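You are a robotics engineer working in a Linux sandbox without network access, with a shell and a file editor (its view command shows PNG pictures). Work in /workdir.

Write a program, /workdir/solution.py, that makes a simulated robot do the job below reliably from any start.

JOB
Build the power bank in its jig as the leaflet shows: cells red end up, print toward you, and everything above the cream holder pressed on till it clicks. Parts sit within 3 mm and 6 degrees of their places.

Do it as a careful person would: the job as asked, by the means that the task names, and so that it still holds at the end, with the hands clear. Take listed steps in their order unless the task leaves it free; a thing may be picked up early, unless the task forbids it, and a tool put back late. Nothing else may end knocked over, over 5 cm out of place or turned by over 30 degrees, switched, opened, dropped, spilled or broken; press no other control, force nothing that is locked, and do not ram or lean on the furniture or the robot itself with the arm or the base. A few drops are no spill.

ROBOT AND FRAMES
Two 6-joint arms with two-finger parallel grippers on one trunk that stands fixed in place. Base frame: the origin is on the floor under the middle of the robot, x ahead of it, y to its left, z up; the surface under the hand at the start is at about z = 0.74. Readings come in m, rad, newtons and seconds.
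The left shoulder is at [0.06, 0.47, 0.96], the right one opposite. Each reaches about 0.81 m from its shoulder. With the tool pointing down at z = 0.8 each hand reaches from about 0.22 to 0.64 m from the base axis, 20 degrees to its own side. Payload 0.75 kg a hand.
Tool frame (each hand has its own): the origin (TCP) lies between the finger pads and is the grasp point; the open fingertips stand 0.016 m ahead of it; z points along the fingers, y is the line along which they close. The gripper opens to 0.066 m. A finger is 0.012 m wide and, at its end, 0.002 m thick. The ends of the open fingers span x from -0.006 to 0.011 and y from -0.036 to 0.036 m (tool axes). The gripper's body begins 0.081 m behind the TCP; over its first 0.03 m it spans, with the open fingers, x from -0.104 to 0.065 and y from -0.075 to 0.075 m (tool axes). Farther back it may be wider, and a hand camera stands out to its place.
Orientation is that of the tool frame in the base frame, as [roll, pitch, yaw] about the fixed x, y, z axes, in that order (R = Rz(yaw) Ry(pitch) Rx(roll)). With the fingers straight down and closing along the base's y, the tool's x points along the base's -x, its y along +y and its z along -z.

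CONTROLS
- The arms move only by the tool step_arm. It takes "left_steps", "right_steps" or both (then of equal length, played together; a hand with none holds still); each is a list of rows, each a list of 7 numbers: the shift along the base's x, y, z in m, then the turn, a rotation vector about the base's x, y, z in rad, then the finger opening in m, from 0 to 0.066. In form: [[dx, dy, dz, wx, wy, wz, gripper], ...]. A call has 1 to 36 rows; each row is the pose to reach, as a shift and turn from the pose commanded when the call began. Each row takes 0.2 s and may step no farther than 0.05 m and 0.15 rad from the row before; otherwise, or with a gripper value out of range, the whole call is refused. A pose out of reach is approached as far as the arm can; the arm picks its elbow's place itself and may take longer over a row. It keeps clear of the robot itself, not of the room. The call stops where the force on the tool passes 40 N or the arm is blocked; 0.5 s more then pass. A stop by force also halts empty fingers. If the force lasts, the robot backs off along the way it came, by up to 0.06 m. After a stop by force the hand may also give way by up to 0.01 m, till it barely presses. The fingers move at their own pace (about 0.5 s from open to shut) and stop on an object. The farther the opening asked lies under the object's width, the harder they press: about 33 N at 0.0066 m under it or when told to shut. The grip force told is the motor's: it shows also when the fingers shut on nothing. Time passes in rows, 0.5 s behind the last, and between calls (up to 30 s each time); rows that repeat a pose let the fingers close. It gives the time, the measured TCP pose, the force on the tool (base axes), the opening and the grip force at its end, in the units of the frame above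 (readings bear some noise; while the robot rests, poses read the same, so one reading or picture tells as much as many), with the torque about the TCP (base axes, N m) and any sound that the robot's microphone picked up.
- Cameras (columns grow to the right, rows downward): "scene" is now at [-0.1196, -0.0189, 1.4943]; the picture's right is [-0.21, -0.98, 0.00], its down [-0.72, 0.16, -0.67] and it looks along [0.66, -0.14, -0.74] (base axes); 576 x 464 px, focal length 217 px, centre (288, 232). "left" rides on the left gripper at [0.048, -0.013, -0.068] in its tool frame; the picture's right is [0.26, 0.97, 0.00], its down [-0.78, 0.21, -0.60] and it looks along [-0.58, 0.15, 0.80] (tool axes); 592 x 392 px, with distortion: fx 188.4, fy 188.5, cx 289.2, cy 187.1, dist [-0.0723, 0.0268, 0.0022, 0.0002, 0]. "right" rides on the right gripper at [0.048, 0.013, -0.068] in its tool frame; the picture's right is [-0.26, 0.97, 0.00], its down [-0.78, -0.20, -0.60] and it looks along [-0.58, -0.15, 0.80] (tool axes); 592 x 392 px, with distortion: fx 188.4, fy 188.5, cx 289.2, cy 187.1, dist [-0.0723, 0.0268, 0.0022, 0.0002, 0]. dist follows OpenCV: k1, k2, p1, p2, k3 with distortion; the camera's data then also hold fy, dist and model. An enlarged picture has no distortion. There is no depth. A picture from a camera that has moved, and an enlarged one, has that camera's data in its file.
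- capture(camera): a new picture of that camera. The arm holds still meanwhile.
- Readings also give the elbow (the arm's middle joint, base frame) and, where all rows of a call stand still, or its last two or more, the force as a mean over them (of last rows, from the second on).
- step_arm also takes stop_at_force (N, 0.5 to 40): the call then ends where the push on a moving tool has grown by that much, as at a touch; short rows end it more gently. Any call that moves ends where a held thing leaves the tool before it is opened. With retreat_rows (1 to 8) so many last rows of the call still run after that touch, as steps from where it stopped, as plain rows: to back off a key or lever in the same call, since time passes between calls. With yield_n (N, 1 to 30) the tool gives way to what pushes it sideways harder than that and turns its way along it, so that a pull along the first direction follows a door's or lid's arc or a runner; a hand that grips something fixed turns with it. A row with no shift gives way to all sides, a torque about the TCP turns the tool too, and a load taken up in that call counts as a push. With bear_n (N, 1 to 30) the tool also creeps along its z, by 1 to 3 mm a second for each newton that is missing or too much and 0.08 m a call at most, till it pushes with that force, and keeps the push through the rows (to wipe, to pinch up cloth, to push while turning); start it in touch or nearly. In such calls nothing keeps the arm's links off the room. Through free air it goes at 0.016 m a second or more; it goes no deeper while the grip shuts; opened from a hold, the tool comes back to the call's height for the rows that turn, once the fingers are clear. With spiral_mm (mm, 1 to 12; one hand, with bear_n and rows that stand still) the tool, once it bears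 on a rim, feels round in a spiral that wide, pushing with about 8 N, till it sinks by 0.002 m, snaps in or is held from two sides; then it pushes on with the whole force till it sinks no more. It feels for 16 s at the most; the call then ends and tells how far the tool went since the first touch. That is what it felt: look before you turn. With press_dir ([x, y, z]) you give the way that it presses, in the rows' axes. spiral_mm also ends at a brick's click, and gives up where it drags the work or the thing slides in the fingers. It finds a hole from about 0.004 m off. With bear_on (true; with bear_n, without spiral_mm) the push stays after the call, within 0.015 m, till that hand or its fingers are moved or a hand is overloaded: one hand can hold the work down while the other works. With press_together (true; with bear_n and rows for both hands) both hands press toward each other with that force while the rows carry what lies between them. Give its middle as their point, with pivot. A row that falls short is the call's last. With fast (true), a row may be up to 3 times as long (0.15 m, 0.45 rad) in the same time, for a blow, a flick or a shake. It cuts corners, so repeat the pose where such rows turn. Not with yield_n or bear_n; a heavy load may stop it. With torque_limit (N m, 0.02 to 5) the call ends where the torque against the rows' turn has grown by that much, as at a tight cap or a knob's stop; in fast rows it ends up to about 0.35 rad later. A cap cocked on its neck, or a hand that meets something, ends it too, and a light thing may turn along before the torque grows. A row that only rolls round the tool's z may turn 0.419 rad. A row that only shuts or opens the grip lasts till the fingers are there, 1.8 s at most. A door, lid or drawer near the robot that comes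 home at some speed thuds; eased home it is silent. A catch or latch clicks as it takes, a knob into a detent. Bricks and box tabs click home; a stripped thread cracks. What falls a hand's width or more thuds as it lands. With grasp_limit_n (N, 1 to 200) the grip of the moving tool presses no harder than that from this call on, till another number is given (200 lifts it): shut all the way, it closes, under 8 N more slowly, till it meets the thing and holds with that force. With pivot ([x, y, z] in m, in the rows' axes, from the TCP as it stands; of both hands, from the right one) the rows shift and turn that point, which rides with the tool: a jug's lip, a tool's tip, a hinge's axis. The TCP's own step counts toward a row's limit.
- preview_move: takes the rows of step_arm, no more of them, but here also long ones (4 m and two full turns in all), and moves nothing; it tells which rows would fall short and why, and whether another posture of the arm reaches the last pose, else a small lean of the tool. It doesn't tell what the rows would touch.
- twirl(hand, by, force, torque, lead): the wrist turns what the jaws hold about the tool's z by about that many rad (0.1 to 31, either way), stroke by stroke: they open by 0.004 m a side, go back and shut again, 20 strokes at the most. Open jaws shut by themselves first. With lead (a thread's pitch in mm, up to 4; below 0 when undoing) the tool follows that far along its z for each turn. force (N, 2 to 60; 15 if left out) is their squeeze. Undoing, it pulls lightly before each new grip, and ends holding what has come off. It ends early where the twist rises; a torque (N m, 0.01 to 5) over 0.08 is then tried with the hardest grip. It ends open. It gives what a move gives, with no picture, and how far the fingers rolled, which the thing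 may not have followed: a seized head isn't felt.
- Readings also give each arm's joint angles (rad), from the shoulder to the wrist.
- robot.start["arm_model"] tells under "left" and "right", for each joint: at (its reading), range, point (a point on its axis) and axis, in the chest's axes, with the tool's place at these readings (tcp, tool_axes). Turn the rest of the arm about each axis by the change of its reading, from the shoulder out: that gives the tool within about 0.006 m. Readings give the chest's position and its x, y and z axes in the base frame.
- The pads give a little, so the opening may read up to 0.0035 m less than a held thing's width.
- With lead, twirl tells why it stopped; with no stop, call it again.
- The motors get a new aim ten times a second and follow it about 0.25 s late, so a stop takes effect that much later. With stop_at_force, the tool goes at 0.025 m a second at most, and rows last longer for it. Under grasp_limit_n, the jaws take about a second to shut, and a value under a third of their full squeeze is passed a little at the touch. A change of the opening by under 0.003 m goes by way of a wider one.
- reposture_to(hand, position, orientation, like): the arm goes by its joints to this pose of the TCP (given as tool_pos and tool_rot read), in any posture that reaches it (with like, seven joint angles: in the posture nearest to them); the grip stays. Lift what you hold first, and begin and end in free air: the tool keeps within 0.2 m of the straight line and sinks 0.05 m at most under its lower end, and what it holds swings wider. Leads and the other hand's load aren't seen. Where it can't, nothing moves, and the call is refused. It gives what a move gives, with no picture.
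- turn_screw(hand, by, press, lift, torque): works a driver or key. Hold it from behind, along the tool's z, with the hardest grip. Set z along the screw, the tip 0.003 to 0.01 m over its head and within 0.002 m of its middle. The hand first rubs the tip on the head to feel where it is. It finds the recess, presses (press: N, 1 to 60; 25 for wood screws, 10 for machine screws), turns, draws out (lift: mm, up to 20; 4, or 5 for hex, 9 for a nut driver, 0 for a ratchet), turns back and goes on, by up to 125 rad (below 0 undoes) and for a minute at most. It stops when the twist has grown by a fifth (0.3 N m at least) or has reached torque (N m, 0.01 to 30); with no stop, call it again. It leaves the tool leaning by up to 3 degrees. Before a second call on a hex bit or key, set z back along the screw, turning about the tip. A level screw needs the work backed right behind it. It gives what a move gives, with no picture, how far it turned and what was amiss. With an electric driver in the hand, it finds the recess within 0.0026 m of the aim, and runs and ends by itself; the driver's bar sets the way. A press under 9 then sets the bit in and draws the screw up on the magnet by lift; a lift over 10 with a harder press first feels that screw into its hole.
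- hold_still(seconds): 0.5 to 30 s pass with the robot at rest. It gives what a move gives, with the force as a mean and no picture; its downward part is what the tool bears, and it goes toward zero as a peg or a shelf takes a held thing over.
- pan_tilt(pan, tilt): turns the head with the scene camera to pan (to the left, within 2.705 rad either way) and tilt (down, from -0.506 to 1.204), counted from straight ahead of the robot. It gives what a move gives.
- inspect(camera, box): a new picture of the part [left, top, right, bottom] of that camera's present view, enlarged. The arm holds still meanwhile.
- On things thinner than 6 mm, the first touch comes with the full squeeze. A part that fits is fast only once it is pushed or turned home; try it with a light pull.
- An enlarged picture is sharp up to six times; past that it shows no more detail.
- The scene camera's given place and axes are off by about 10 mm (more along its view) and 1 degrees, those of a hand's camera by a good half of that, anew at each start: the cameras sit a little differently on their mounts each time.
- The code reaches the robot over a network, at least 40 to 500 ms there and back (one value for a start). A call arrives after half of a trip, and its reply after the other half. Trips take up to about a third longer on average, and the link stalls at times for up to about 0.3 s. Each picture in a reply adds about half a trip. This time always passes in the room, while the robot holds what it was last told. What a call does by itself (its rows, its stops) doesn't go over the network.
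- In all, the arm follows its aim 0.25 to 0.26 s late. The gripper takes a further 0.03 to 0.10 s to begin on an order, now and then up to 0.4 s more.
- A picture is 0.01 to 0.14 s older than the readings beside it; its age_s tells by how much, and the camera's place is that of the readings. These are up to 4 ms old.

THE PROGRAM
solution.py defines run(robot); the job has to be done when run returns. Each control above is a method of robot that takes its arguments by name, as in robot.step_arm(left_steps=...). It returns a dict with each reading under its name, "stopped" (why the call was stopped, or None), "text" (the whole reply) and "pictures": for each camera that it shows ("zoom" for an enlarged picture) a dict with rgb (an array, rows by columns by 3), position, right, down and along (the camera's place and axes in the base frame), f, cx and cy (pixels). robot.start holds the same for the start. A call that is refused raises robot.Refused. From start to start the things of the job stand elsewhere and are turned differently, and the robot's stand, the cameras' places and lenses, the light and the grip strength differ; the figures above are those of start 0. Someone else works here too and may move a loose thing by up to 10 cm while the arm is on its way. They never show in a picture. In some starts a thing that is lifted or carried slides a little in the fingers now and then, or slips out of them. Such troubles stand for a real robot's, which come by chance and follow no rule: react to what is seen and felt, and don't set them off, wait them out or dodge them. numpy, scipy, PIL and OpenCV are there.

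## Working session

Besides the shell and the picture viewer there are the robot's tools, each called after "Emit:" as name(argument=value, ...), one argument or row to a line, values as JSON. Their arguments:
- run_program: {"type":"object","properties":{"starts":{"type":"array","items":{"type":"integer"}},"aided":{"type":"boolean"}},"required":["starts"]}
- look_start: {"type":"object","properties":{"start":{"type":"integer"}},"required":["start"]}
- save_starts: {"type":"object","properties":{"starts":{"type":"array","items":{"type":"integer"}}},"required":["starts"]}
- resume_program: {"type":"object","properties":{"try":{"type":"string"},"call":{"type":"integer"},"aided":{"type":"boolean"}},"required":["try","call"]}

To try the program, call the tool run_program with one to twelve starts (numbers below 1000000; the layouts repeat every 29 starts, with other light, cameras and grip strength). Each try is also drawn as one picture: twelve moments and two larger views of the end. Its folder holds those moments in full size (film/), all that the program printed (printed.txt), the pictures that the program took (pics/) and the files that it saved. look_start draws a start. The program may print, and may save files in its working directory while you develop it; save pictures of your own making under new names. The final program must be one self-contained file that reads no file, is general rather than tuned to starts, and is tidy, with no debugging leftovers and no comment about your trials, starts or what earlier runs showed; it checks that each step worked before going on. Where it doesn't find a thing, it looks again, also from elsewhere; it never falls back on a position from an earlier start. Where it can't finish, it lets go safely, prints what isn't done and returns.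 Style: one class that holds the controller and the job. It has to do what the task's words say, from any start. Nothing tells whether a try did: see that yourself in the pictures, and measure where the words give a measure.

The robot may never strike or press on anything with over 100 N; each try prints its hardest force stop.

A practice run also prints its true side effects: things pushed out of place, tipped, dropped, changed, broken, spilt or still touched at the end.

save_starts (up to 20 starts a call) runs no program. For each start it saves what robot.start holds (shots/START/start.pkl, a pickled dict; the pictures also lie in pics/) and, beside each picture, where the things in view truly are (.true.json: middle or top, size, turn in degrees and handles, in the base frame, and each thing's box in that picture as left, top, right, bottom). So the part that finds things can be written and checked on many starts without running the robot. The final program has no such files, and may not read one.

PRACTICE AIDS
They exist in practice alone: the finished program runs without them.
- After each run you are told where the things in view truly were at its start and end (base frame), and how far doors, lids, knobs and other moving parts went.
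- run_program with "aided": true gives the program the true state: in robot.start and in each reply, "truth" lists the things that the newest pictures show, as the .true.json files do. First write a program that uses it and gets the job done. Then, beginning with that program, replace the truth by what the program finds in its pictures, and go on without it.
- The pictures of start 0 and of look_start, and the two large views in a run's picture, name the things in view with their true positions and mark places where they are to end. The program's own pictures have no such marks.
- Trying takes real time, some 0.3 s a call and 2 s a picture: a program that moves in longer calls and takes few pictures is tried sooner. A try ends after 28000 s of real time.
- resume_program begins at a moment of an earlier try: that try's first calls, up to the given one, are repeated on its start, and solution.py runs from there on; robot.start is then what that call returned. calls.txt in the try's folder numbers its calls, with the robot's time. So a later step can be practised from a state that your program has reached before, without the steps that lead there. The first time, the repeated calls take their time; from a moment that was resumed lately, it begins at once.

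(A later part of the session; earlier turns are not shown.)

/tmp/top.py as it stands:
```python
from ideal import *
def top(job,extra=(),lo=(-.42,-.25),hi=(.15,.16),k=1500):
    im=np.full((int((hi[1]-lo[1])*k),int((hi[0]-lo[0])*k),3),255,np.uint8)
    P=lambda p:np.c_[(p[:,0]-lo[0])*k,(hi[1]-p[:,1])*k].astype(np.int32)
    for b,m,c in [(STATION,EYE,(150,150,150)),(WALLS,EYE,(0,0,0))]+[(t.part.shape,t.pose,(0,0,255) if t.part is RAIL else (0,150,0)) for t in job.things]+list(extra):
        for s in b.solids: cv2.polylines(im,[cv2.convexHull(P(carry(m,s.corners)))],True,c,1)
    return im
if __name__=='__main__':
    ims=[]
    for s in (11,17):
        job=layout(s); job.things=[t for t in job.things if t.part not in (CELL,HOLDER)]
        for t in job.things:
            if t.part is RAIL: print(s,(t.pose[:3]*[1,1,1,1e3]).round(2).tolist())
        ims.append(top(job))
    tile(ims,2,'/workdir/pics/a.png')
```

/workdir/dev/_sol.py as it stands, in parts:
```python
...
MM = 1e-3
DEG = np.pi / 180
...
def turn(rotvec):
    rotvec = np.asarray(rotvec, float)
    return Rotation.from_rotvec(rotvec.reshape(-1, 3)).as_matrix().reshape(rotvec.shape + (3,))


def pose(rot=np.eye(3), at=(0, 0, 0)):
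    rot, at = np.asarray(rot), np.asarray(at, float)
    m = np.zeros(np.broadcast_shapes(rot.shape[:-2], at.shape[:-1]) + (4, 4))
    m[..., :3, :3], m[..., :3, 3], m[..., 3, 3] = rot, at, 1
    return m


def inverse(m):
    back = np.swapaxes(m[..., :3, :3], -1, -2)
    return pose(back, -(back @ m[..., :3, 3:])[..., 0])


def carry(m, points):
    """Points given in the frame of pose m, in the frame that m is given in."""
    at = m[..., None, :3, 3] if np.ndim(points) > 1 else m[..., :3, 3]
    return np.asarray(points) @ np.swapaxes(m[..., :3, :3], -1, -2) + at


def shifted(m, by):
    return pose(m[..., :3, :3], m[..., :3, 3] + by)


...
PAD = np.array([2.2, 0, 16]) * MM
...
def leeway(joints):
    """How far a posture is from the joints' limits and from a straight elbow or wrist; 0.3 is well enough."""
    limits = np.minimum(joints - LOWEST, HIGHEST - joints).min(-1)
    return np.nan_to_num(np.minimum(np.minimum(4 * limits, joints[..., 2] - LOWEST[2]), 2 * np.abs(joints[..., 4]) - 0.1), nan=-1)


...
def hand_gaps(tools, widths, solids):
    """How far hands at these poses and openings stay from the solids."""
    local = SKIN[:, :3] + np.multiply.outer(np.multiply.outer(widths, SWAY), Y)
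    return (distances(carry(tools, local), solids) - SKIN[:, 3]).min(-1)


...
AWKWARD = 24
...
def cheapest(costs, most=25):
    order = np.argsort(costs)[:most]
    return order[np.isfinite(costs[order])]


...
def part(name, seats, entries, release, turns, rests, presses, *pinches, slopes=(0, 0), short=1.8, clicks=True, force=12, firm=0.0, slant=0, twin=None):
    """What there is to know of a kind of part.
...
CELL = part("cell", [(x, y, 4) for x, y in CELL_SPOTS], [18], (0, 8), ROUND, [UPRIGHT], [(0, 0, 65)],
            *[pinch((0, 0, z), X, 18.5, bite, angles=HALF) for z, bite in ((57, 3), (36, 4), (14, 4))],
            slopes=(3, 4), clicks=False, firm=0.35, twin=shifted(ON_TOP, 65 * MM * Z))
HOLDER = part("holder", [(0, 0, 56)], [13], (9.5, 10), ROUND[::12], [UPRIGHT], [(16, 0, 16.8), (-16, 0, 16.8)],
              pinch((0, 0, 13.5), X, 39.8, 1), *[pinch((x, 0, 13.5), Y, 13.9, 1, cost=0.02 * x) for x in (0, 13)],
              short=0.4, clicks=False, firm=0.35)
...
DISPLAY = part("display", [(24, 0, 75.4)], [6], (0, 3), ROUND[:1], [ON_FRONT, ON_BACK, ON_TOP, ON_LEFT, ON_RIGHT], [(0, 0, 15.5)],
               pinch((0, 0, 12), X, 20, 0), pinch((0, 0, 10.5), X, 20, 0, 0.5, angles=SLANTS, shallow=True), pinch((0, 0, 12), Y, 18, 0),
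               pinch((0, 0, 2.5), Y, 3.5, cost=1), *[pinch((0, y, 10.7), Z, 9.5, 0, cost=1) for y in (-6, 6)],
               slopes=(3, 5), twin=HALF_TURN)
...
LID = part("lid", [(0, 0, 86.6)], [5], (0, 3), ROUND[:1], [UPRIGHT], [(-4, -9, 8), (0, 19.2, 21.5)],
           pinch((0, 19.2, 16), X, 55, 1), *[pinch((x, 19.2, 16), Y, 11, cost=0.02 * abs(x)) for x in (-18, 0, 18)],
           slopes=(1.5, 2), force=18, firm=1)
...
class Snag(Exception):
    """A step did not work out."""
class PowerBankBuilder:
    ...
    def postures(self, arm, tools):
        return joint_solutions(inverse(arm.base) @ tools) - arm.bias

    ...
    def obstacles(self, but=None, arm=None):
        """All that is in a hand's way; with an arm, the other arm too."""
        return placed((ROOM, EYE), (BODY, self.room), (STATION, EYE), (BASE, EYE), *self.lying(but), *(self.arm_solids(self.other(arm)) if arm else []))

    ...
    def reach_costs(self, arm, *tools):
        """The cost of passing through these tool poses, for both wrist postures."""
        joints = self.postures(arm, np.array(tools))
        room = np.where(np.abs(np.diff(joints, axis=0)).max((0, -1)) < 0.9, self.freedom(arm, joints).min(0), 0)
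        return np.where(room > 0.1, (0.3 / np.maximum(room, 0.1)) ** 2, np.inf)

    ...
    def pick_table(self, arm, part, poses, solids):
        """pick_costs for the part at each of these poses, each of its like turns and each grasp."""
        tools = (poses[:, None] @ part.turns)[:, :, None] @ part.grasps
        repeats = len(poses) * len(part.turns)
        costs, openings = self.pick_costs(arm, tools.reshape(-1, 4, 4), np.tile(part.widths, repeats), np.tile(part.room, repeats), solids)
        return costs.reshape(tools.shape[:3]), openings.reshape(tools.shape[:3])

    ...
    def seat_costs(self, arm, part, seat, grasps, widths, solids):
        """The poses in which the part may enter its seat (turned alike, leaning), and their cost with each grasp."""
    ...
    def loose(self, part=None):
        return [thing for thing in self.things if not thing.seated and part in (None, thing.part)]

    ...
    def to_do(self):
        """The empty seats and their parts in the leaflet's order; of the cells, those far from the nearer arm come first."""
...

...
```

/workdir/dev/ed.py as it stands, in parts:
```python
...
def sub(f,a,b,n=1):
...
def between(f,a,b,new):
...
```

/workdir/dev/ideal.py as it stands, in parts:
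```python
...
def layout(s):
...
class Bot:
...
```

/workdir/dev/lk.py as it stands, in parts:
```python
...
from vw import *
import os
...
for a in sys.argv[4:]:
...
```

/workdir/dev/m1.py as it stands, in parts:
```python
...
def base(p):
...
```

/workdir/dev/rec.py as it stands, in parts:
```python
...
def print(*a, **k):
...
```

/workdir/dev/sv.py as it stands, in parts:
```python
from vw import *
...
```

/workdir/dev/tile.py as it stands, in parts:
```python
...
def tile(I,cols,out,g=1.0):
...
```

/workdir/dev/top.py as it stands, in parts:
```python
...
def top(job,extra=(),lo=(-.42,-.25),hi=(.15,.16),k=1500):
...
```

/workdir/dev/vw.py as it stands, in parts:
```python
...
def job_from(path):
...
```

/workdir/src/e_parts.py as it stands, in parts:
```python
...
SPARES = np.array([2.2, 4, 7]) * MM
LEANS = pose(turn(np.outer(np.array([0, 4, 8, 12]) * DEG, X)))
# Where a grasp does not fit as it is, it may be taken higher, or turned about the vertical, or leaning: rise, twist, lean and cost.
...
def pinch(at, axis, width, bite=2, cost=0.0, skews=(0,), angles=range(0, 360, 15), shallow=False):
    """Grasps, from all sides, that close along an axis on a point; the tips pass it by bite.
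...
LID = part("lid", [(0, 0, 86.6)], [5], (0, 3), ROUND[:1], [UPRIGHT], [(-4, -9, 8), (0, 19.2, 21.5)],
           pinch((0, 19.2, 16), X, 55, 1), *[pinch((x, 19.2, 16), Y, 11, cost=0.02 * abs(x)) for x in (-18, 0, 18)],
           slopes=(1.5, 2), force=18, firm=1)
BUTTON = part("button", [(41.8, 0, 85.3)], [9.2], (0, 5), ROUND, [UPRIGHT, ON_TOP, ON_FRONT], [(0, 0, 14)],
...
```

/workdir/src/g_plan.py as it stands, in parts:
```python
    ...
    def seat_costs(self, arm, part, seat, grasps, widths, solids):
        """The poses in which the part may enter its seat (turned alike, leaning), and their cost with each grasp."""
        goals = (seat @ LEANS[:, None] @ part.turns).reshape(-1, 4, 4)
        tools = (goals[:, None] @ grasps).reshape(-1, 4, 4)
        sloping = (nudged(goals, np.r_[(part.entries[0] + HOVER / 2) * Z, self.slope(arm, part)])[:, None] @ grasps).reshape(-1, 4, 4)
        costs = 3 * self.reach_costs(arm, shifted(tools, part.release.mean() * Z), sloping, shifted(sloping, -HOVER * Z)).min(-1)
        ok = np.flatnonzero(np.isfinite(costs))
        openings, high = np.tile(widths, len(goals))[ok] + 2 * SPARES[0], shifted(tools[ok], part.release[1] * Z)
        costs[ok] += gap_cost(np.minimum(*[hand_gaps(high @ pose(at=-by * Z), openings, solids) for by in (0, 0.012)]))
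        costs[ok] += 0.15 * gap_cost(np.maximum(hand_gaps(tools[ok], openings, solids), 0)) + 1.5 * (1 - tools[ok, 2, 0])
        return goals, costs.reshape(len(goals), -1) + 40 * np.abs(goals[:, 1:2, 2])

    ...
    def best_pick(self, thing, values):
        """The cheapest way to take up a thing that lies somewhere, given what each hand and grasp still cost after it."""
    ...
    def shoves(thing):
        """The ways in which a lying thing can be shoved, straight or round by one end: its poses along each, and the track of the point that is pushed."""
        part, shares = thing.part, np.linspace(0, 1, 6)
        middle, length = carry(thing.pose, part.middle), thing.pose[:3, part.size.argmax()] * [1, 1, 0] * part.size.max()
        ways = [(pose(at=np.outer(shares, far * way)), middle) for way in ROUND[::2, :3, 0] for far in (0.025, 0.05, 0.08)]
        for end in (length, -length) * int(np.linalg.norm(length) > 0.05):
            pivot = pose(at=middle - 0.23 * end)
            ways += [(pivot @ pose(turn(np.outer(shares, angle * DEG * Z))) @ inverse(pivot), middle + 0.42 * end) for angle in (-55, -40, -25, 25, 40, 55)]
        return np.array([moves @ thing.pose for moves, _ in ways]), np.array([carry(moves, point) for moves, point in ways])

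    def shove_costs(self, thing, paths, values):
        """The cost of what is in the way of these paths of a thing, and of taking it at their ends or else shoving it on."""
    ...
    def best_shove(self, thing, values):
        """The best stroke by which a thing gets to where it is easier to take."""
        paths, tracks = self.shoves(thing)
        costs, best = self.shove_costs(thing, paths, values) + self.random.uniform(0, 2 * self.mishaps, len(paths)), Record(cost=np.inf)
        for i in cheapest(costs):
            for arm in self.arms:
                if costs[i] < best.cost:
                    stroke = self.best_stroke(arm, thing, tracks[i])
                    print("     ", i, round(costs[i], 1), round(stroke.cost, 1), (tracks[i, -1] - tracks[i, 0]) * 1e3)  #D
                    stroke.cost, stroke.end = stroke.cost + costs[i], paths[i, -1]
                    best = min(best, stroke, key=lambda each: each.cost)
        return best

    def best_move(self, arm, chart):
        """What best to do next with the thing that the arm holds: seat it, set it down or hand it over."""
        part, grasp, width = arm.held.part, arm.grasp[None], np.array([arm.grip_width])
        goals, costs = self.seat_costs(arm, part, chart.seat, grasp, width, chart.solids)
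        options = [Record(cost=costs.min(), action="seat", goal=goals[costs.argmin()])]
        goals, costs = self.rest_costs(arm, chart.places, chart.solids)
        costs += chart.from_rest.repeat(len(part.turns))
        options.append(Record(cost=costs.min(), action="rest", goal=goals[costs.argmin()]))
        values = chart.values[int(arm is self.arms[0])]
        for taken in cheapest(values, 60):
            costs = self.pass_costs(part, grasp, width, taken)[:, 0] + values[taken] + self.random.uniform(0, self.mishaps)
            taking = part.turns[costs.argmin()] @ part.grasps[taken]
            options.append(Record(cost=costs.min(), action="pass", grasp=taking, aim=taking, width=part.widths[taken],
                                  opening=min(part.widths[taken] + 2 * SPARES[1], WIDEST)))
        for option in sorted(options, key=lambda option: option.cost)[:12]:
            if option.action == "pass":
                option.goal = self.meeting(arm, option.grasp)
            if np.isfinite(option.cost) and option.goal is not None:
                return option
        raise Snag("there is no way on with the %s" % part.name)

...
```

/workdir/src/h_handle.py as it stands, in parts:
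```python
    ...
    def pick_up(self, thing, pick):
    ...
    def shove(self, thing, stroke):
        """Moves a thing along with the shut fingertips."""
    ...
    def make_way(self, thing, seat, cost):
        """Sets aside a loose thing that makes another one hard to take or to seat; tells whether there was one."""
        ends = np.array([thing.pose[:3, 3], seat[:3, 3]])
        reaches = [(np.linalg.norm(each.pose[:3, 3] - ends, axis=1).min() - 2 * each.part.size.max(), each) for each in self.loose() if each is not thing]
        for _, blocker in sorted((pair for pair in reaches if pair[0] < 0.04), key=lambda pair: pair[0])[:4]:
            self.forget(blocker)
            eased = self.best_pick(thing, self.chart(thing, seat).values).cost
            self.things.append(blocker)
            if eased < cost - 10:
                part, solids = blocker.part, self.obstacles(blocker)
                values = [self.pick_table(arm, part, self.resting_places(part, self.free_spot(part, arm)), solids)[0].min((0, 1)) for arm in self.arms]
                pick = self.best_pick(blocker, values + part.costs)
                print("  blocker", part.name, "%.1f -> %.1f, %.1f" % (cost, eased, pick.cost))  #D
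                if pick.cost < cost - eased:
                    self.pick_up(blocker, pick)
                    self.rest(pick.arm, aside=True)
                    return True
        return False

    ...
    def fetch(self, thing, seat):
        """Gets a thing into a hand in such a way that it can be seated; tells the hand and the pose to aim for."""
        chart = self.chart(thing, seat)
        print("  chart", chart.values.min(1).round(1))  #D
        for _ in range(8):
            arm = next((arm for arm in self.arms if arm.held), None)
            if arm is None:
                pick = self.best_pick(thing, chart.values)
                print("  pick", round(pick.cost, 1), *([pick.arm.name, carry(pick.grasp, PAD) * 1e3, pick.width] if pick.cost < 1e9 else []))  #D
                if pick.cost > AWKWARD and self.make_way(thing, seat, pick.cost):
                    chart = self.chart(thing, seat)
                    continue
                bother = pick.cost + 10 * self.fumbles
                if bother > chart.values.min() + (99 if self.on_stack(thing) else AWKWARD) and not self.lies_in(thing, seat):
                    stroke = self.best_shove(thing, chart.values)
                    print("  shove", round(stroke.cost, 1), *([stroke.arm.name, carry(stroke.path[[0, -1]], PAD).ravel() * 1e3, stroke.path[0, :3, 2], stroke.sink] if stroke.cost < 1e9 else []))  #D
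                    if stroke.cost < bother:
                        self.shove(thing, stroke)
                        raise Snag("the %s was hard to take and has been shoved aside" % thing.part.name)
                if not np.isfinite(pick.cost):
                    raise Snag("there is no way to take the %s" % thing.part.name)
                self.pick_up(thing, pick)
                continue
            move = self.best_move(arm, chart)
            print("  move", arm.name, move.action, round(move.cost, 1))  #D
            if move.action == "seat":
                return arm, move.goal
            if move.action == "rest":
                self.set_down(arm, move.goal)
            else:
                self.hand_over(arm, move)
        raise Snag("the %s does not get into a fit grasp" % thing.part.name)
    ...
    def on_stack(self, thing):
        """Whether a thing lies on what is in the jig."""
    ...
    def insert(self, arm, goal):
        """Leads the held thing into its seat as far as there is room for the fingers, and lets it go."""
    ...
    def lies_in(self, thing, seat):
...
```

```bash
cd /workdir/dev; grep -v -E "scene|doubt" ../runs/037_start11/log.txt | sed -n '/rail at/,$p' | cut -c1-200; ls ../runs/037_start11/v*.png | tail -22 | sed 's/.*v0//;s/.png//' | tr '\n' ' '; grep -v -E "scene|doubt" ../runs/037_start3/log.txt | sed -n '/rail at/,$p' | cut -c1-200 | head -30;  grep -v -E "scene|doubt" ../runs/037_start17/log.txt | sed -n '/rail at/,$p' | cut -c1-200 | head -40
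```

```text
rail at [-208.   79.    6.] yaw -16 tilt 92 105
  chart [2.3 5.3]
  pick inf
  blocker holder inf -> 34.2, 0.5
   108 far 0.92/403 [0.1 0.3 1.9] [-7.  2.  3.] sd [0.1 0.1 0.3] [5. 4. 1.]
   110 near 0.93/388 [-0.2 -0.3  0. ] [ 0.  0. -1.] sd [0.1 0.1 0.2] [4. 3. 1.]
   115 at  [-0.7  0.8  0.1] [4. 1. 0.] 
   opening 39.1 for 39.8
   118 in hand 0.90/352 [-0.2  0.6  0.1] [ 2. -2. -2.] sd [0.1 0.1 0.2] [4. 3. 1.]
   122 down  [-0.   1.5  0.6] [ 4. -3.  6.] 
  pick 34.2 left [ 1.427  0.085 16.639] 0.0088
      46 12.8 inf [  3.238 -44.343   0.   ]
      46 12.8 6.0 [  3.238 -44.343   0.   ]
      40 18.3 inf [-3.238 44.343  0.   ]
      40 18.3 inf [-3.238 44.343  0.   ]
  shove 18.8 left [-246.027   97.086   10.286 -244.019   46.87    10.286] [ 0.406  0.498 -0.766] 0.006
   128 shove 0.88/61 [-0.2  0.1 -0.3] [-19.  37.  18.] sd [0.8 0.2 0.6] [11.  8.  5.]
   130 shoved  [-0.8  1.  -3.6] [ 2. -7.  3.] 
the rail was hard to take and has been shoved aside [-207.   63.    6.] yaw 24
   gone rail -0.20
   examined rail 1.35 [   -4.7     9.8    21.6 -2896.1   835.5   -39. ] tilt 170
rail at [-214.   51.   11.] yaw 166 tilt 170 143
  chart [2.3 5.3]
  pick 30.7 left [44.04   0.701 17.039] 0.012
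      20 23.3 inf [-80.   0.   0.]
      20 23.3 3.6 [-80.   0.   0.]
      39 24.3 inf [ -0.864 -28.121   0.   ]
      39 24.3 1.9 [ -0.864 -28.121   0.   ]
      47 25.9 inf [-13.748  58.426   0.   ]
      47 25.9 8.9 [-13.748  58.426   0.   ]
  shove 26.2 left [-248.379   83.846    5.868 -251.688   43.977    5.868] [ 0.364  0.443 -0.819] 0.0
   146 shove 0.63/112 [-0.5  3.7  0.4] [-87.  15. -22.] sd [0.5 0.3 1.2] [15. 10.  3.]
   151 shoved  [-1.9  2.2  1.4] [ 3. -7.  7.] 
the rail was hard to take and has been shoved aside [-215.   41.   11.] yaw -169
   examined rail 1.20 [  -2.6   -3.3   -0.5   29.7 -316.4 2934.9] tilt 178
rail at [-217.   36.   10.] yaw -0 tilt 178 162
  chart [2.3 5.3]
  pick 25.5 left [-24.962  -0.115  16.234] 0.012
   165 far 0.78/168 [-0.1  1.1 -0.1] [-35.  -8.   6.] sd [0.3 0.2 0.8] [14.  7.  2.]
   167 near 0.75/167 [ 0.5  0.5 -0. ] [-4. -2.  2.] sd [0.2 0.1 0.5] [10.  5.  2.]
   172 at  [0.5 2.7 5.8] [ 8. -7. -2.] 
   opening 2.8 for 12.0
the fingers missed the rail [-216.   37.   10.] yaw 0
   examined rail 1.23 [  0.3  -0.6   0.1  59.   15.3 -10.9] tilt 177
rail at [-216.   37.   10.] yaw -0 tilt 177 184
  chart [2.3 5.3]
  pick 25.8 left [-24.976  -0.176  16.237] 0.012
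   187 far 0.18/135 [ 1.2 -1.2  2.6] [15. -5. -9.] sd [1.8 0.6 1.1] [27. 16.  9.]
the rail is not where it was [-216.   37.   10.] yaw -0
calls 191 pics 72 real 314 s cpu 106
110 118 128 136 137 138 139 140 141 143 146 158 159 160 162 165 167 180 181 182 184 187 rail at [79. 83.  6.] yaw 17 tilt 92 124
  chart [3.3 6.3]
  pick inf
      36 54.8 inf [-10.963 -59.016   0.   ]
      36 54.8 inf [-10.963 -59.016   0.   ]
      37 57.8 inf [ -2.345 -44.399   0.   ]
      37 57.8 inf [ -2.345 -44.399   0.   ]
      2 58.2 inf [80.  0.  0.]
      2 58.2 inf [80.  0.  0.]
      38 60.5 inf [  2.196 -28.05    0.   ]
      38 60.5 inf [  2.196 -28.05    0.   ]
      1 61.1 inf [50.  0.  0.]
      1 61.1 inf [50.  0.  0.]
      35 62.4 inf [ 69.282 -40.      0.   ]
      35 62.4 inf [ 69.282 -40.      0.   ]
      0 63.9 inf [25.  0.  0.]
      0 63.9 inf [25.  0.  0.]
      33 64.3 inf [ 21.651 -12.5     0.   ]
      33 64.3 inf [ 21.651 -12.5     0.   ]
      43 64.5 inf [ 2.345 44.399  0.   ]
      43 64.5 inf [ 2.345 44.399  0.   ]
      44 64.5 inf [-2.196 28.05   0.   ]
      44 64.5 inf [-2.196 28.05   0.   ]
      21 67.0 inf [-21.651 -12.5     0.   ]
      21 67.0 inf [-21.651 -12.5     0.   ]
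      3 67.4 inf [21.651 12.5    0.   ]
      3 67.4 inf [21.651 12.5    0.   ]
      18 67.7 inf [-25.   0.   0.]
      18 67.7 inf [-25.   0.   0.]
      19 70.2 inf [-50.   0.   0.]
rail at [-133.   32.    7.] yaw 121 tilt 91 111
  chart [1.6 4.6]
  pick inf
  blocker cell inf -> 33.7, 0.2
   115 far 0.73/83 [-1.7 -1.7  0.9] [-24.  24.   7.] sd [0.8 0.2 0.3] [ 4. 13. 39.]
   117 near 0.80/47 [-0.2  0.1  0.3] [ 1. 13. -5.] sd [0.5 0.2 0.2] [ 4.  9. 38.]
   120 at  [ 0.3 -0.1  0.4] [ 0. -0.  5.] 
   opening 16.9 for 18.5
   123 in hand 0.72/41 [0.  0.  1.1] [ 11. -13.  -3.] sd [0.6 0.2 0.3] [ 5. 17. 40.]
   vote cell 1.0 0 123
REFUSED reposture_to it found no way there; nothing moved
REFUSED reposture_to it found no way there; nothing moved
   130 down  [-0.4  0.7  0.2] [ 6.  6. -1.] 
  pick 33.7 left [-39.563   1.585  16.625] 0.0088
      36 9.0 inf [59.897  3.922  0.   ]
      36 9.0 inf [59.897  3.922  0.   ]
      37 9.4 inf [43.608  8.671  0.   ]
      37 9.4 inf [43.608  8.671  0.   ]
      43 20.3 inf [-43.608  -8.671   0.   ]
      43 20.3 5.9 [-43.608  -8.671   0.   ]
  shove 26.2 left [ -89.727    8.183    9.787 -144.003   -5.982    9.787] [ 0.435  0.558 -0.707] 0.004
   137 shove 0.95/29 [-1.   0.6  0.8] [ 31.  -9. -14.] sd [0.5 0.8 1.3] [15. 13. 14.]
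   139 shoved  [13.4 -5.1  4.2] [  9. -13. -19.] 
the rail was hard to take and has been shoved aside [-148.   29.    7.] yaw 81
   gone rail -0.35
   examined rail 1.29 [  -1.7   12.2   22.9  -25.6 3070.5  -11.2] tilt 178
rail at [-120.   34.   12.] yaw 90 tilt 178 152
  chart [1.6 4.6]
  pick 15.9 left [-42.562   0.112  16.416] 0.012
   155 far 0.77/189 [ 0.   0.8 -1.1] [-10.  29.   2.] sd [0.1 1.1 0.5] [ 3. 10.  1.]
   157 near 0.74/178 [-0.1  0.2 -0.2] [-0.  1.  0.] sd [0.1 0.8 0.2] [2. 7. 1.]
   159 at  [ 0.6 -1.  -0.5] [-2.  1. -0.] 
   opening 10.7 for 12.0
   162 in hand 0.75/124 [-0.6  0.6 -0.3] [-1.  9. -2.] sd [0.1 0.8 0.2] [ 3. 10.  2.]
  move left pass 4.6
REFUSED reposture_to it found no way there; nothing moved
   167 in hand 0.70/122 [-0.   1.  -0.5] [ 14.  -0. -16.] sd [0.8 0.2 0.3] [9. 5. 4.]
   171 far 0.86/99 [1.  0.3 0.8] [  7. -14.  -1.] sd [1.1 0.3 0.3] [14.  8.  8.]
   173 near 0.82/99 [-0.1 -0.4  0.4] [6. 3. 0.] sd [0.8 0.2 0.2] [11.  6.  6.]
   176 at  [ 0.3 -0.3  0.9] [-1.  1.  3.] 
```

```bash
cd /workdir/dev; ./py lk.py 037_start11 3 0.9 128 143 146 165 167 187; cat > /tmp/t3.py <<'EOF'
from top import *
job=job_from('037_start3/state_0124.pkl'); job.things=[t for t in job.things if t.part not in (CELL,HOLDER)]
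tile([top(job,lo=(-.2,-.25),hi=(.45,.16))],1,'/workdir/pics/b.png')
EOF
cp /tmp/t3.py t3.py; ./py t3.py
```

```text
(no output)
```

View /workdir/pics/a.png

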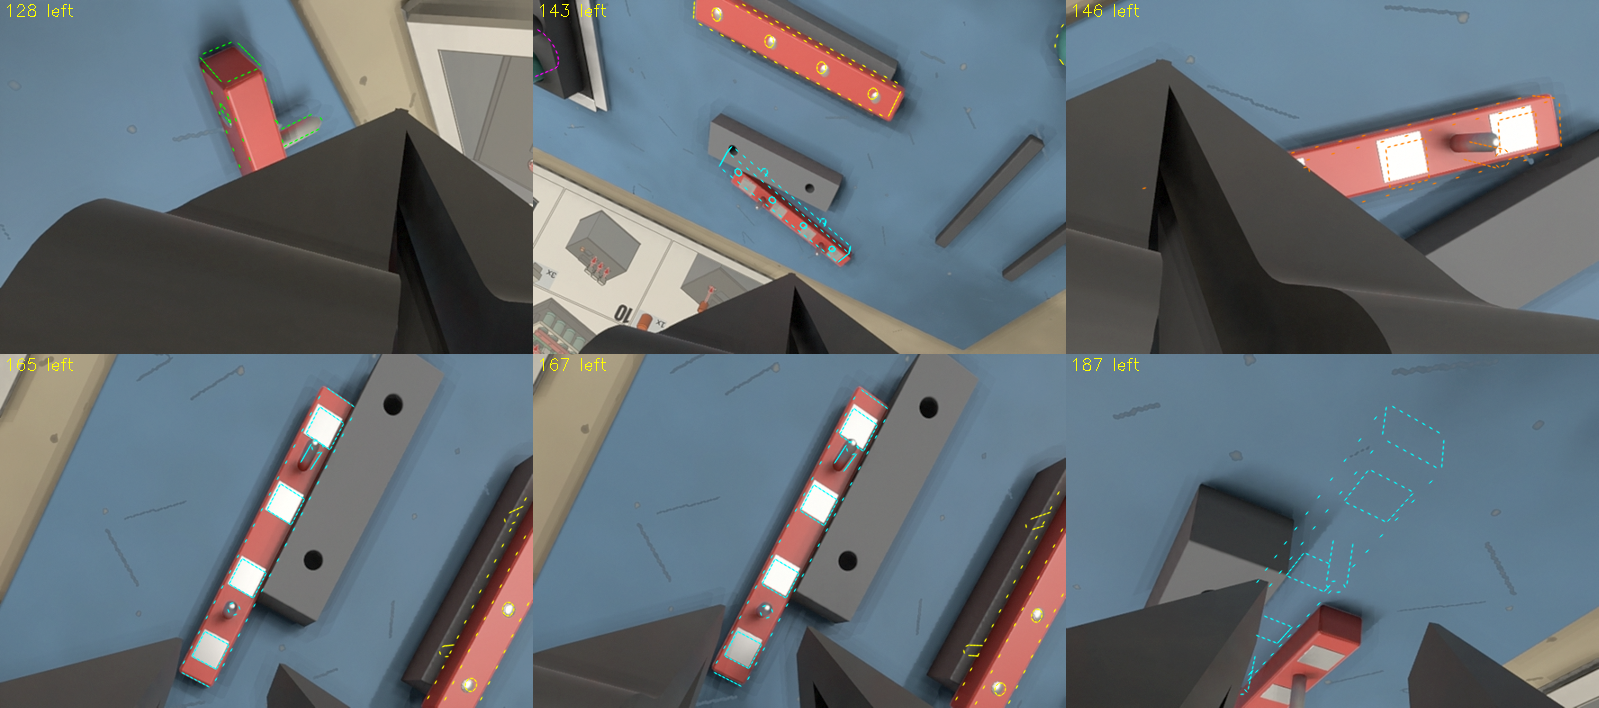

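View /workdir/pics/b.png

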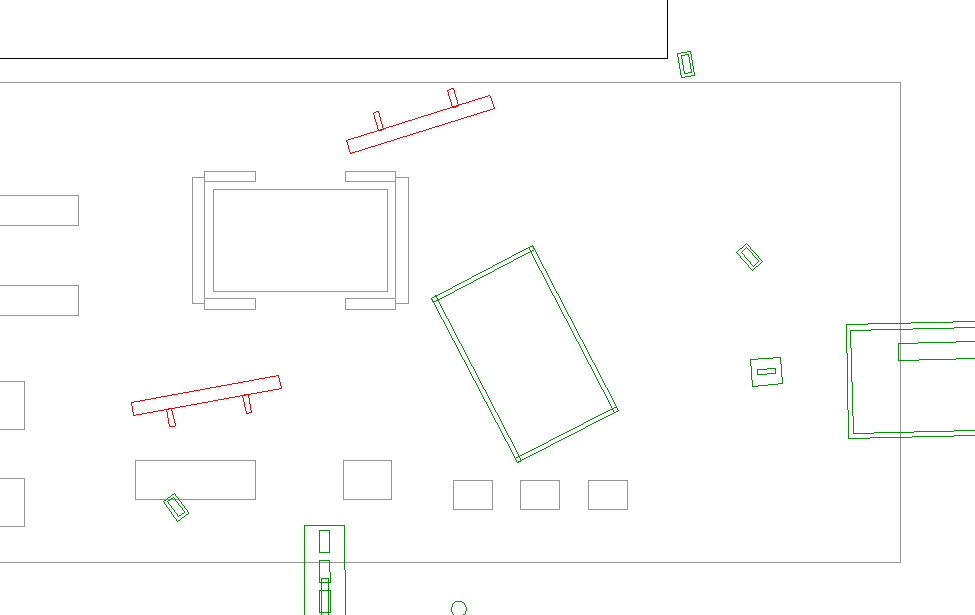

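```bash
cat > /tmp/e.py <<'EOF'
import sys; sys.path.insert(0,'/workdir/dev')
from ed import *
f='g_plan.py'
between(f,'        for end in (length, -length)','        return np.array([moves','''        for end in (length, -length) * int(np.linalg.norm(length) > 0.05):
            for pivot, angles in ((pose(at=middle - 0.23 * end), (-55, -40, -25, 25, 40, 55)), (pose(at=middle + 0.12 * end), (-70, 70))):
                ways += [(pivot @ pose(turn(np.outer(shares, angle * DEG * Z))) @ inverse(pivot), middle + 0.42 * end) for angle in angles]
''')
sub(f,'''                    print("     ", i, round(costs[i], 1), round(stroke.cost, 1), (tracks[i, -1] - tracks[i, 0]) * 1e3)  #D\n''','')
sub(f,'''costs, best = self.shove_costs(thing, paths, values) + self.random''','''costs, best = 4 + self.shove_costs(thing, paths, values) + self.random''')
sub(f,'    def best_move(','''    def best_start(self, thing, chart):
        """The best first move with a lying thing: to pick it up or, where that is hard or has failed, to shove it."""
        options = [self.best_pick(thing, chart.values)]
        options[0].cost += 10 * self.fumbles
        if options[0].cost > chart.values.min() + (99 if self.on_stack(thing) else AWKWARD) and not self.lies_in(thing, chart.seat):
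            options.append(self.best_shove(thing, chart.values))
        return min(options, key=lambda option: option.cost)

    def best_move(''')
f='h_handle.py'
sub(f,'eased = self.best_pick(thing, self.chart(thing, seat).values).cost','eased = self.best_start(thing, self.chart(thing, seat)).cost')
between(f,'                pick = self.best_pick(thing, chart.values)\n','            move = self.best_move(','''                start = self.best_start(thing, chart)
                print("  start", round(start.cost, 1), *([] if start.cost > 1e9 else [start.arm.name, carry(start.grasp, PAD) * 1e3, start.width] if hasattr(start, "grasp") else ["SHOVE", start.arm.name, carry(start.path[[0, -1]], PAD).ravel() * 1e3, start.sink]))  #D
                if start.cost > AWKWARD and self.make_way(thing, seat, start.cost):
                    chart = self.chart(thing, seat)
                elif not np.isfinite(start.cost):
                    raise Snag("there is no way to take the %s" % thing.part.name)
                elif hasattr(start, "grasp"):
                    self.pick_up(thing, start)
                else:
                    self.shove(thing, start)
                    raise Snag("the %s was hard to take and has been shoved aside" % thing.part.name)
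                continue
''')
EOF
cd /workdir/dev; ./py /tmp/e.py; (time ./py ideal.py 3) 2>&1 | cut -c1-420 > /tmp/o1 & (./py ideal.py 9) 2>&1 | cut -c1-620 >/tmp/o2; wait; cat /tmp/o1 /tmp/o2
```

```text
3 calls 876 cpu 95 ce:Pr,I8 ce:Pr,I3 ce:Pl,R,Pr,I3 ce:Pl,I2 ce:Pl,R,Pr,I4 ce:Pl,R,Pr,I2 ce:Pl,R,Pr,I3 ce:Pl,R,Pr,I3 ho:Pl,R,Pr,I3 ra:Pl16,Tr,I2 ra:Pr(shell),R(shell),SHOVEr34[  6. -23. -55.],Pr20,Tl16,Tr13,I8 bo:Pr,Tl,Tr,I1 di:Pr15,I14 sh:Pr,I2 li:Pr,I5 bu:Pr,I7 pl:Pr,I4 pl:Pr12,Tl,Tr,I2 pl:Pr28,I16

real	1m36.979s
user	1m23.802s
sys	0m11.332s
9 calls 806 cpu 113 ce:Pl12,I12 ce:Pl,I4 ce:Pl,I3 ce:Pl,I1 ce:Pl,I2 ce:Pl,I1 ce:Pl,I1 ce:Pl,I4 ho:Pl12,I10 ra:Pl,Tr,Tl,I2 ra:Pl22,Tr20,Tl17,I12 bo:Pl,Tr,Tl,I1 di:!!there is no way to take the display!! sh:Pr,R,Pl,I3 li:SHOVEr44[ 43. -25.   0.],SHOVEr42[ 13. -22.   0.],SHOVEr42[  0. -25.   0.],SHOVEr42[25.  0.  0.],SHOVEr42[25.  0.  0.] bu:Pr13,I10 pl:Pl,I10 pl:Pr19,R,Pl,I6 pl:Pr41,Tl34,R,Pr26,Tl25,I19
```

```bash
cd /workdir/dev; cat > t9.py <<'EOF'
from top import *
job=layout(9); job.__class__=Ideal; job.robot=Bot(); job.__dict__.pop('owed',0); job.due=job.fast=job.mishaps=job.fumbles=0; job.popped=0; job.built=[]; job.nearer=job.arms[int(job.midline>0)]; [setattr(a,'declined',np.zeros((0,6))) for a in job.arms]; job.last_seen={}
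print([a.base[:3,3] for a in job.arms])
for part,seat in job.to_do():
    if part is DISPLAY: break
    t=job.loose(part)[0]; t.pose=seat; t.seated=True; job.built.append(t)
t=job.loose(DISPLAY)[0]; print(t.pose)
solids=job.obstacles(t); part=DISPLAY; seat=part.seats[0]
for arm in job.arms:
    g=part.grasps; tools=seat@g
    r=job.reach_costs(arm,tools).min(-1); gap=hand_gaps(shifted(tools,3*MM*Z),part.widths+4.4*MM,solids)
    for i in np.flatnonzero(np.isfinite(r)): print(arm.name,i,carry(g[i],PAD)*1e3,part.widths[i],g[i,:3,2],'reach %.1f gap %.1f'%(r[i],gap[i]*1e3))
    print(job.seat_costs(arm,part,seat,part.grasps,part.widths,solids)[1].min())
c=job.chart(t,seat); print(c.values.min(1))
t=job.loose(LID)[0]; print(t.pose); c=job.chart(t,LID.seats[0]); print(c.values.min(1), job.best_pick(t,c.values).cost)
for arm in job.arms:
    g=LID.grasps; tools=t.pose@g; r=job.reach_costs(arm,tools).min(-1); print(arm.name,np.isfinite(r).sum(), np.isfinite(job.pick_table(arm,LID,t.pose[None],job.obstacles(t))[0]).sum())
tile([top(job,lo=(-.5,-.45),hi=(.5,.16),k=1100)],1,'/workdir/pics/b.png')
EOF
./py t9.py | cut -c1-150
```

```text
[array([ 0.51, -0.55,  0.21]), array([-0.44, -0.57,  0.21])]
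[[-1.   -0.06 -0.01 -0.17]
 [ 0.06 -1.    0.01  0.08]
 [-0.01  0.01  1.   -0.  ]
 [ 0.    0.    0.    1.  ]]Traceback (most recent call last):
  File "/workdir/dev/t9.py", line 11, in <module>
    r=job.reach_costs(arm,tools).min(-1); gap=hand_gaps(shifted(tools,3*MM*Z),part.widths+4.4*MM,solids)
      ~~~~~~~~~~~~~~~^^^^^^^^^^^
  File "/workdir/dev/_sol.py", line 1406, in reach_costs
    room = np.where(np.abs(np.diff(joints, axis=0)).max((0, -1)) < 0.9, self.freedom(arm, joints).min(0), 0)
                    ~~~~~~~~~~~~~~~~~~~~~~~~~~~~~~~~~~~^^^^^^^^^
    return umr_maximum(a, axis, None, out, keepdims, initial, where)
ValueError: zero-size array to reduction operation maximum which has no identity
```

View /workdir/pics/b.png

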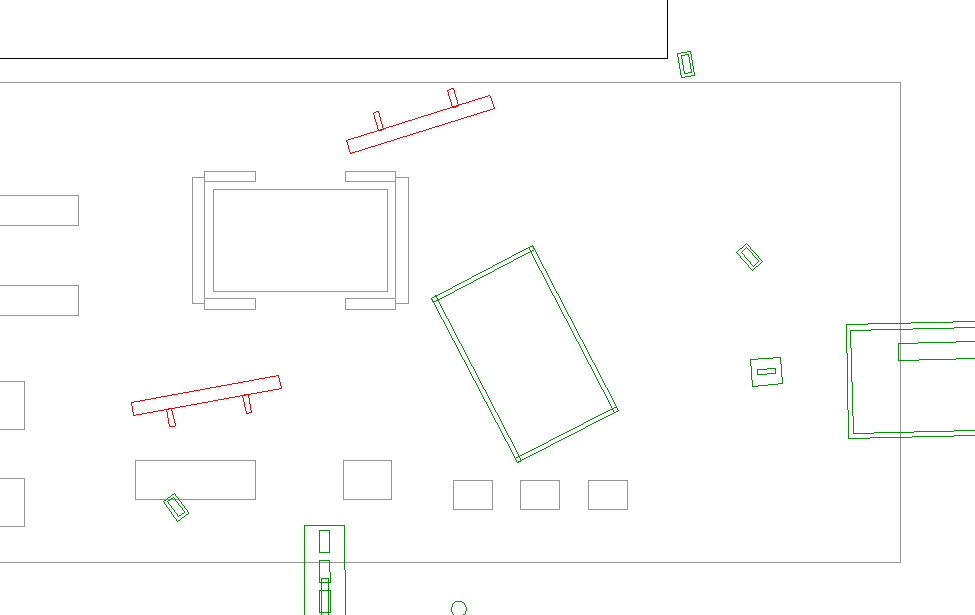

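```bash
cd /workdir/dev; sed -i 's/reach_costs(arm,tools)/reach_costs(arm,tools,tools)/g' t9.py; ./py t9.py | cut -c1-150
```

```text
[array([ 0.51, -0.55,  0.21]), array([-0.44, -0.57,  0.21])]
[[-1.   -0.06 -0.01 -0.17]
 [ 0.06 -1.    0.01  0.08]
 [-0.01  0.01  1.   -0.  ]
 [ 0.    0.    0.    1.  ]]
right 133 [ 0.  -6.  10.7] 0.0095 [-0.5   0.87  0.  ] reach 0.6 gap -8.3
right 134 [ 0.  -6.  10.7] 0.0095 [-0.5   0.87  0.  ] reach 0.6 gap -9.5
right 135 [ 0.  -6.  10.7] 0.0095 [-0.71  0.71  0.  ] reach 0.4 gap -9.1
right 136 [ 0.  -6.  10.7] 0.0095 [-0.71  0.71  0.  ] reach 0.4 gap -8.9
right 137 [ 0.  -6.  10.7] 0.0095 [-0.87  0.5   0.  ] reach 1.2 gap -9.0
right 138 [ 0.  -6.  10.7] 0.0095 [-0.87  0.5   0.  ] reach 1.0 gap -8.8
inf
left 121 [ 0.  -6.  10.7] 0.0095 [0.87 0.5  0.  ] reach 1.7 gap -8.1
left 122 [ 0.  -6.  10.7] 0.0095 [0.87 0.5  0.  ] reach 2.2 gap -8.1
left 123 [ 0.  -6.  10.7] 0.0095 [0.71 0.71 0.  ] reach 0.5 gap -7.9
left 124 [ 0.  -6.  10.7] 0.0095 [0.71 0.71 0.  ] reach 0.5 gap -6.9
left 125 [ 0.  -6.  10.7] 0.0095 [0.5  0.87 0.  ] reach 0.6 gap -4.8
left 126 [ 0.  -6.  10.7] 0.0095 [0.5  0.87 0.  ] reach 0.5 gap -4.8
left 127 [ 0.  -6.  10.7] 0.0095 [0.26 0.97 0.  ] reach 7.9 gap -4.3
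left 128 [ 0.  -6.  10.7] 0.0095 [0.26 0.97 0.  ] reach 4.6 gap -4.3
inf
[inf inf]
[[-0.23 -0.97  0.1   0.43]
 [ 0.97 -0.23  0.   -0.07]
 [ 0.02  0.1   1.   -0.  ]
 [ 0.    0.    0.    1.  ]]
[  inf 12.12] inf
right 61 46
left 0 0
```

View /workdir/pics/b.png

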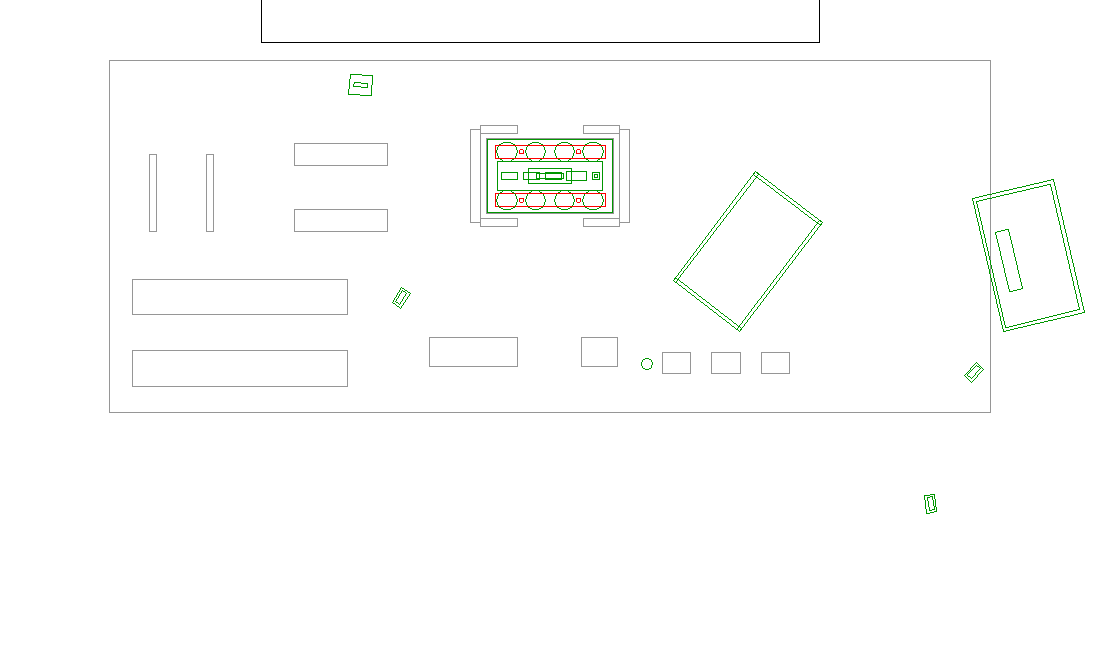

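```bash
cd /workdir/dev; cat > t9b.py <<'EOF'
exec(open('t9.py').read().split("t=job.loose(DISPLAY)")[0])
print([(a.base[:3,3]*1e3).round() for a in job.arms],[a.bias for a in job.arms])
for part in (DISPLAY,LID):
  seat=part.seats[0]; t=job.loose(part)[0]; solids=job.obstacles(t)
  for arm in job.arms:
    g=part.grasps; tools=seat@g; loc=inverse(arm.base)@tools
    w=np.linalg.norm(loc[:,:3,3]-.1997*loc[:,:3,2],axis=1); J=job.postures(arm,tools)
    gap=hand_gaps(shifted(tools,3*MM*Z),part.widths+4.4*MM,solids); sc=job.seat_costs(arm,part,seat,part.grasps,part.widths,solids)[1].min(0)
    for i in [i for i in np.argsort(w) if gap[i]>-.003][:6]: print(part.name,arm.name,i,carry(g[i],PAD)*1e3,part.widths[i],g[i,:3,2],'wrist %.0f gap %.1f'%(w[i]*1e3,gap[i]*1e3),leeway(J[i]),sc[i])
EOF
./py t9b.py | cut -c1-170
```

```text
[array([ 0.51, -0.55,  0.21]), array([-0.44, -0.57,  0.21])]
[array([ 509., -551.,  213.]), array([-435., -570.,  214.])] [array([ 0.  ,  0.01, -0.02, -0.01,  0.07,  0.09]), array([ 0.01,  0.  ,  0.  , -0.06, -0.04, -0.03])]
display right 10 [ 0.  0. 12.] 0.02 [ 0.    0.97 -0.26] wrist 598 gap -0.4 [-0.41 -0.41] inf
display right 11 [ 0.  0. 12.] 0.02 [ 0.    0.97 -0.26] wrist 598 gap -0.4 [-0.39 -0.39] inf
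display right 58 [ 0.    1.29 15.33] 0.02 [ 0.    0.97 -0.26] wrist 598 gap -0.1 [-0.4 -0.4] inf
display right 59 [ 0.    1.27 15.23] 0.02 [ 0.    0.97 -0.26] wrist 598 gap 0.2 [-0.38 -0.38] inf
display right 13 [ 0.  0. 12.] 0.02 [ 0.  1. -0.] wrist 602 gap -1.1 [-0.97 -0.97] inf
display right 8 [ 0.  0. 12.] 0.02 [ 0.    0.87 -0.5 ] wrist 606 gap -0.4 [-1. -1.] inf
display left 10 [ 0.  0. 12.] 0.02 [ 0.    0.97 -0.26] wrist 589 gap -0.4 [-0.16 -0.16] inf
display left 11 [ 0.  0. 12.] 0.02 [ 0.    0.97 -0.26] wrist 589 gap -0.4 [-0.14 -0.14] inf
display left 58 [ 0.    1.29 15.33] 0.02 [ 0.    0.97 -0.26] wrist 589 gap -0.1 [-0.15 -0.15] inf
display left 59 [ 0.    1.27 15.23] 0.02 [ 0.    0.97 -0.26] wrist 589 gap 0.2 [-0.13 -0.13] inf
display left 13 [ 0.  0. 12.] 0.02 [ 0.  1. -0.] wrist 593 gap -1.1 [-0.64 -0.64] inf
display left 8 [ 0.  0. 12.] 0.02 [ 0.    0.87 -0.5 ] wrist 598 gap -0.4 [-0.1 -0.1] inf
lid right 8 [ 0.   20.07 15.5 ] 0.055 [ 0.    0.87 -0.5 ] wrist 637 gap 11.7 [-1. -1.] inf
lid right 9 [ 0.   20.07 15.5 ] 0.055 [ 0.    0.87 -0.5 ] wrist 638 gap 12.9 [-1. -1.] inf
lid right 68 [16.07 19.2  15.48] 0.011 [-0.97  0.   -0.26] wrist 640 gap 8.4 [-1. -1.] inf
lid right 67 [16.27 19.2  15.  ] 0.011 [-0.87  0.   -0.5 ] wrist 648 gap 11.7 [-1. -1.] inf
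lid right 49 [-1.73 19.2  15.  ] 0.011 [-0.87  0.   -0.5 ] wrist 656 gap 11.7 [-1. -1.] inf
lid right 6 [ 0.   19.91 15.29] 0.055 [ 0.    0.71 -0.71] wrist 659 gap 12.9 [-1. -1.] inf
lid left 8 [ 0.   20.07 15.5 ] 0.055 [ 0.    0.87 -0.5 ] wrist 592 gap 11.7 [0.18 0.18] 12.120357635198726
lid left 9 [ 0.   20.07 15.5 ] 0.055 [ 0.    0.87 -0.5 ] wrist 594 gap 12.9 [0.16 0.16] 15.035292849759724
lid left 6 [ 0.   19.91 15.29] 0.055 [ 0.    0.71 -0.71] wrist 617 gap 12.9 [-1. -1.] inf
lid left 7 [ 0.   19.91 15.29] 0.055 [ 0.    0.71 -0.71] wrist 619 gap 12.9 [-1. -1.] inf
lid left 31 [-16.07  19.2   15.48] 0.011 [ 0.97  0.   -0.26] wrist 628 gap 11.6 [-1. -1.] inf
lid left 33 [-16.27  19.2   15.  ] 0.011 [ 0.87  0.   -0.5 ] wrist 633 gap 11.6 [-1. -1.] inf
```

```bash
cat > /tmp/e.py <<'EOF'
import sys; sys.path.insert(0,'/workdir/dev')
from ed import *
sub('e_parts.py','LEANS = pose(turn(np.outer(np.array([0, 4, 8, 12]) * DEG, X)))','''# How a part may lean toward the right arm as it enters its seat; only a narrow one may lean sideways.
LEANS = np.array([(0, 0, 0), (4, 0, 0), (8, 0, 0), (12, 0, 0), (0, 8, 0), (6, 8, 0)]) * DEG''')
sub('e_parts.py','''for x in (-18, 0, 18)],
           slopes=(1.5, 2)''','''for x in (-18, 0, 18)],
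           *[pinch((x, -15, 4), Z, 8, 1, cost=2) for x in (-52, 52)], slopes=(1.5, 2)''')
sub('g_plan.py','        goals = (seat @ LEANS[:, None] @ part.turns).reshape(-1, 4, 4)\n','''        leans = LEANS[(LEANS[:, 1] == 0) | (part.size[0] < 0.03)] * [1, arm.signs[0], 1]
        goals = (seat @ pose(turn(leans))[:, None] @ part.turns).reshape(-1, 4, 4)
''')
sub('g_plan.py','40 * np.abs(goals[:, 1:2, 2])','np.abs(goals[:, :2, 2]) @ [[70], [40]]')
EOF
cd /workdir/dev; ./py /tmp/e.py; (time ./py ideal.py display lid plug button 9) 2>&1 | cut -c1-420 > /tmp/o1 & (./py ideal.py  display lid plug button 12 14) 2>&1 | cut -c1-620 >/tmp/o2; wait; cat /tmp/o1 /tmp/o2
```

```text
9 calls 345 cpu 33 di:!!there is no way to take the display!! li:Pr26,R,Pl23,Tr23,Tl17,I12 bu:Pr13,I10 pl:Pl,I10 pl:Pr19,R,Pl,I6 pl:Pr41,Tl34,R,Pr26,Tl25,I19

real	0m35.212s
user	0m30.833s
sys	0m3.818s
12 calls 322 cpu 35 di:Pr20,Tl20,Tr15,I11 li:Pr,R,Pr,I5 bu:SHOVEr34[22. 13.  0.],Pr20,I10 pl:Pr,I2 pl:Pr,I4 pl:Pr23,I23
14 calls 306 cpu 18 di:Pr21,Tl20,Tr15,I11 li:Pr,R,Pr,I5 bu:Pr,I7 pl:Pr,I2 pl:Pr12,I12 pl:Pr25,I25
```

```bash
cd /workdir/dev; cat > t9c.py <<'EOF'
exec(open('t9.py').read().split("t=job.loose(DISPLAY)")[0])
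t=job.loose(DISPLAY)[0]; c=job.chart(t,DISPLAY.seats[0]); print(c.values.min(1), np.isfinite(c.values).sum(1), c.from_rest.min())
for a,v in zip(job.arms,c.values):
    for i in cheapest(v,4): print(a.name,i,v[i],carry(DISPLAY.grasps[i],PAD)*1e3,DISPLAY.widths[i],DISPLAY.grasps[i,:3,2])
    p=job.pick_table(a,DISPLAY,t.pose[None],job.obstacles(t))[0][0,0]
    for i in cheapest(p,6): print('  pick',a.name,i,p[i],v[i],carry(DISPLAY.grasps[i],PAD)*1e3,DISPLAY.widths[i],DISPLAY.grasps[i,:3,2])
print(job.best_shove(t,c.values).cost)
EOF
./py t9c.py | cut -c1-170 & ./py ideal.py -v button plug 12 | grep -E "==|start|move|lowest|chart|blocker" | cut -c1-200 > /tmp/o2; wait; cat /tmp/o2
```

```text
[array([ 0.51, -0.55,  0.21]), array([-0.44, -0.57,  0.21])]
[inf inf] [0 0] inf
  pick left 42 0.3993407510813106 inf [ 0.  0. 12.] 0.02 [ 0.   -0.71 -0.71]
  pick left 52 0.41692030757443527 inf [ 0.   -3.46 13.96] 0.02 [ 0.   -0.71 -0.71]
  pick left 43 3.4507414450265412 inf [ 0.  0. 12.] 0.02 [ 0.   -0.71 -0.71]
  pick left 53 5.333656642264426 inf [ 0.   -3.54 14.04] 0.02 [ 0.   -0.71 -0.71]
inf
== button
  chart [ 6.7 10. ]
  start 33.6 SHOVE right [273.65 110.77   3.47 295.3  123.27   3.47] 0.006
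  chart [ 6.7 10. ]
  start 19.7 right [-0.27  1.32  8.88] 0.01
  move right seat 10.1
   lowest 0.005 [-2.1 -1.7 -1.6 -1.6 -1.4 -1.4 -1.  -0.4  0.3]
== plug
  chart [2.4 6.9]
  start 2.6 right [-0.    0.71 15.79] 0.016
  move right seat 2.4
   lowest 0.0 [1.3 1.5 1.8 2.  2.3 2.5 2.8 3.  3.3]
== plug
  chart [3.6 8.2]
  start 8.0 right [-0.    2.88 20.49] 0.016
  move right seat 4.4
   lowest 0.0 [5.2 5.5 5.8 6.  6.3 6.5 6.8 7.  7.3]
== plug
  chart [21.5 26. ]
  start 23.3 right [ 0.71 -0.   15.29] 0.009000000000000001
  move right seat 23.1
   lowest 0.00175 [-1.2 -1.  -0.7 -0.5 -0.2  0.   0.3  0.5  0.8]
```

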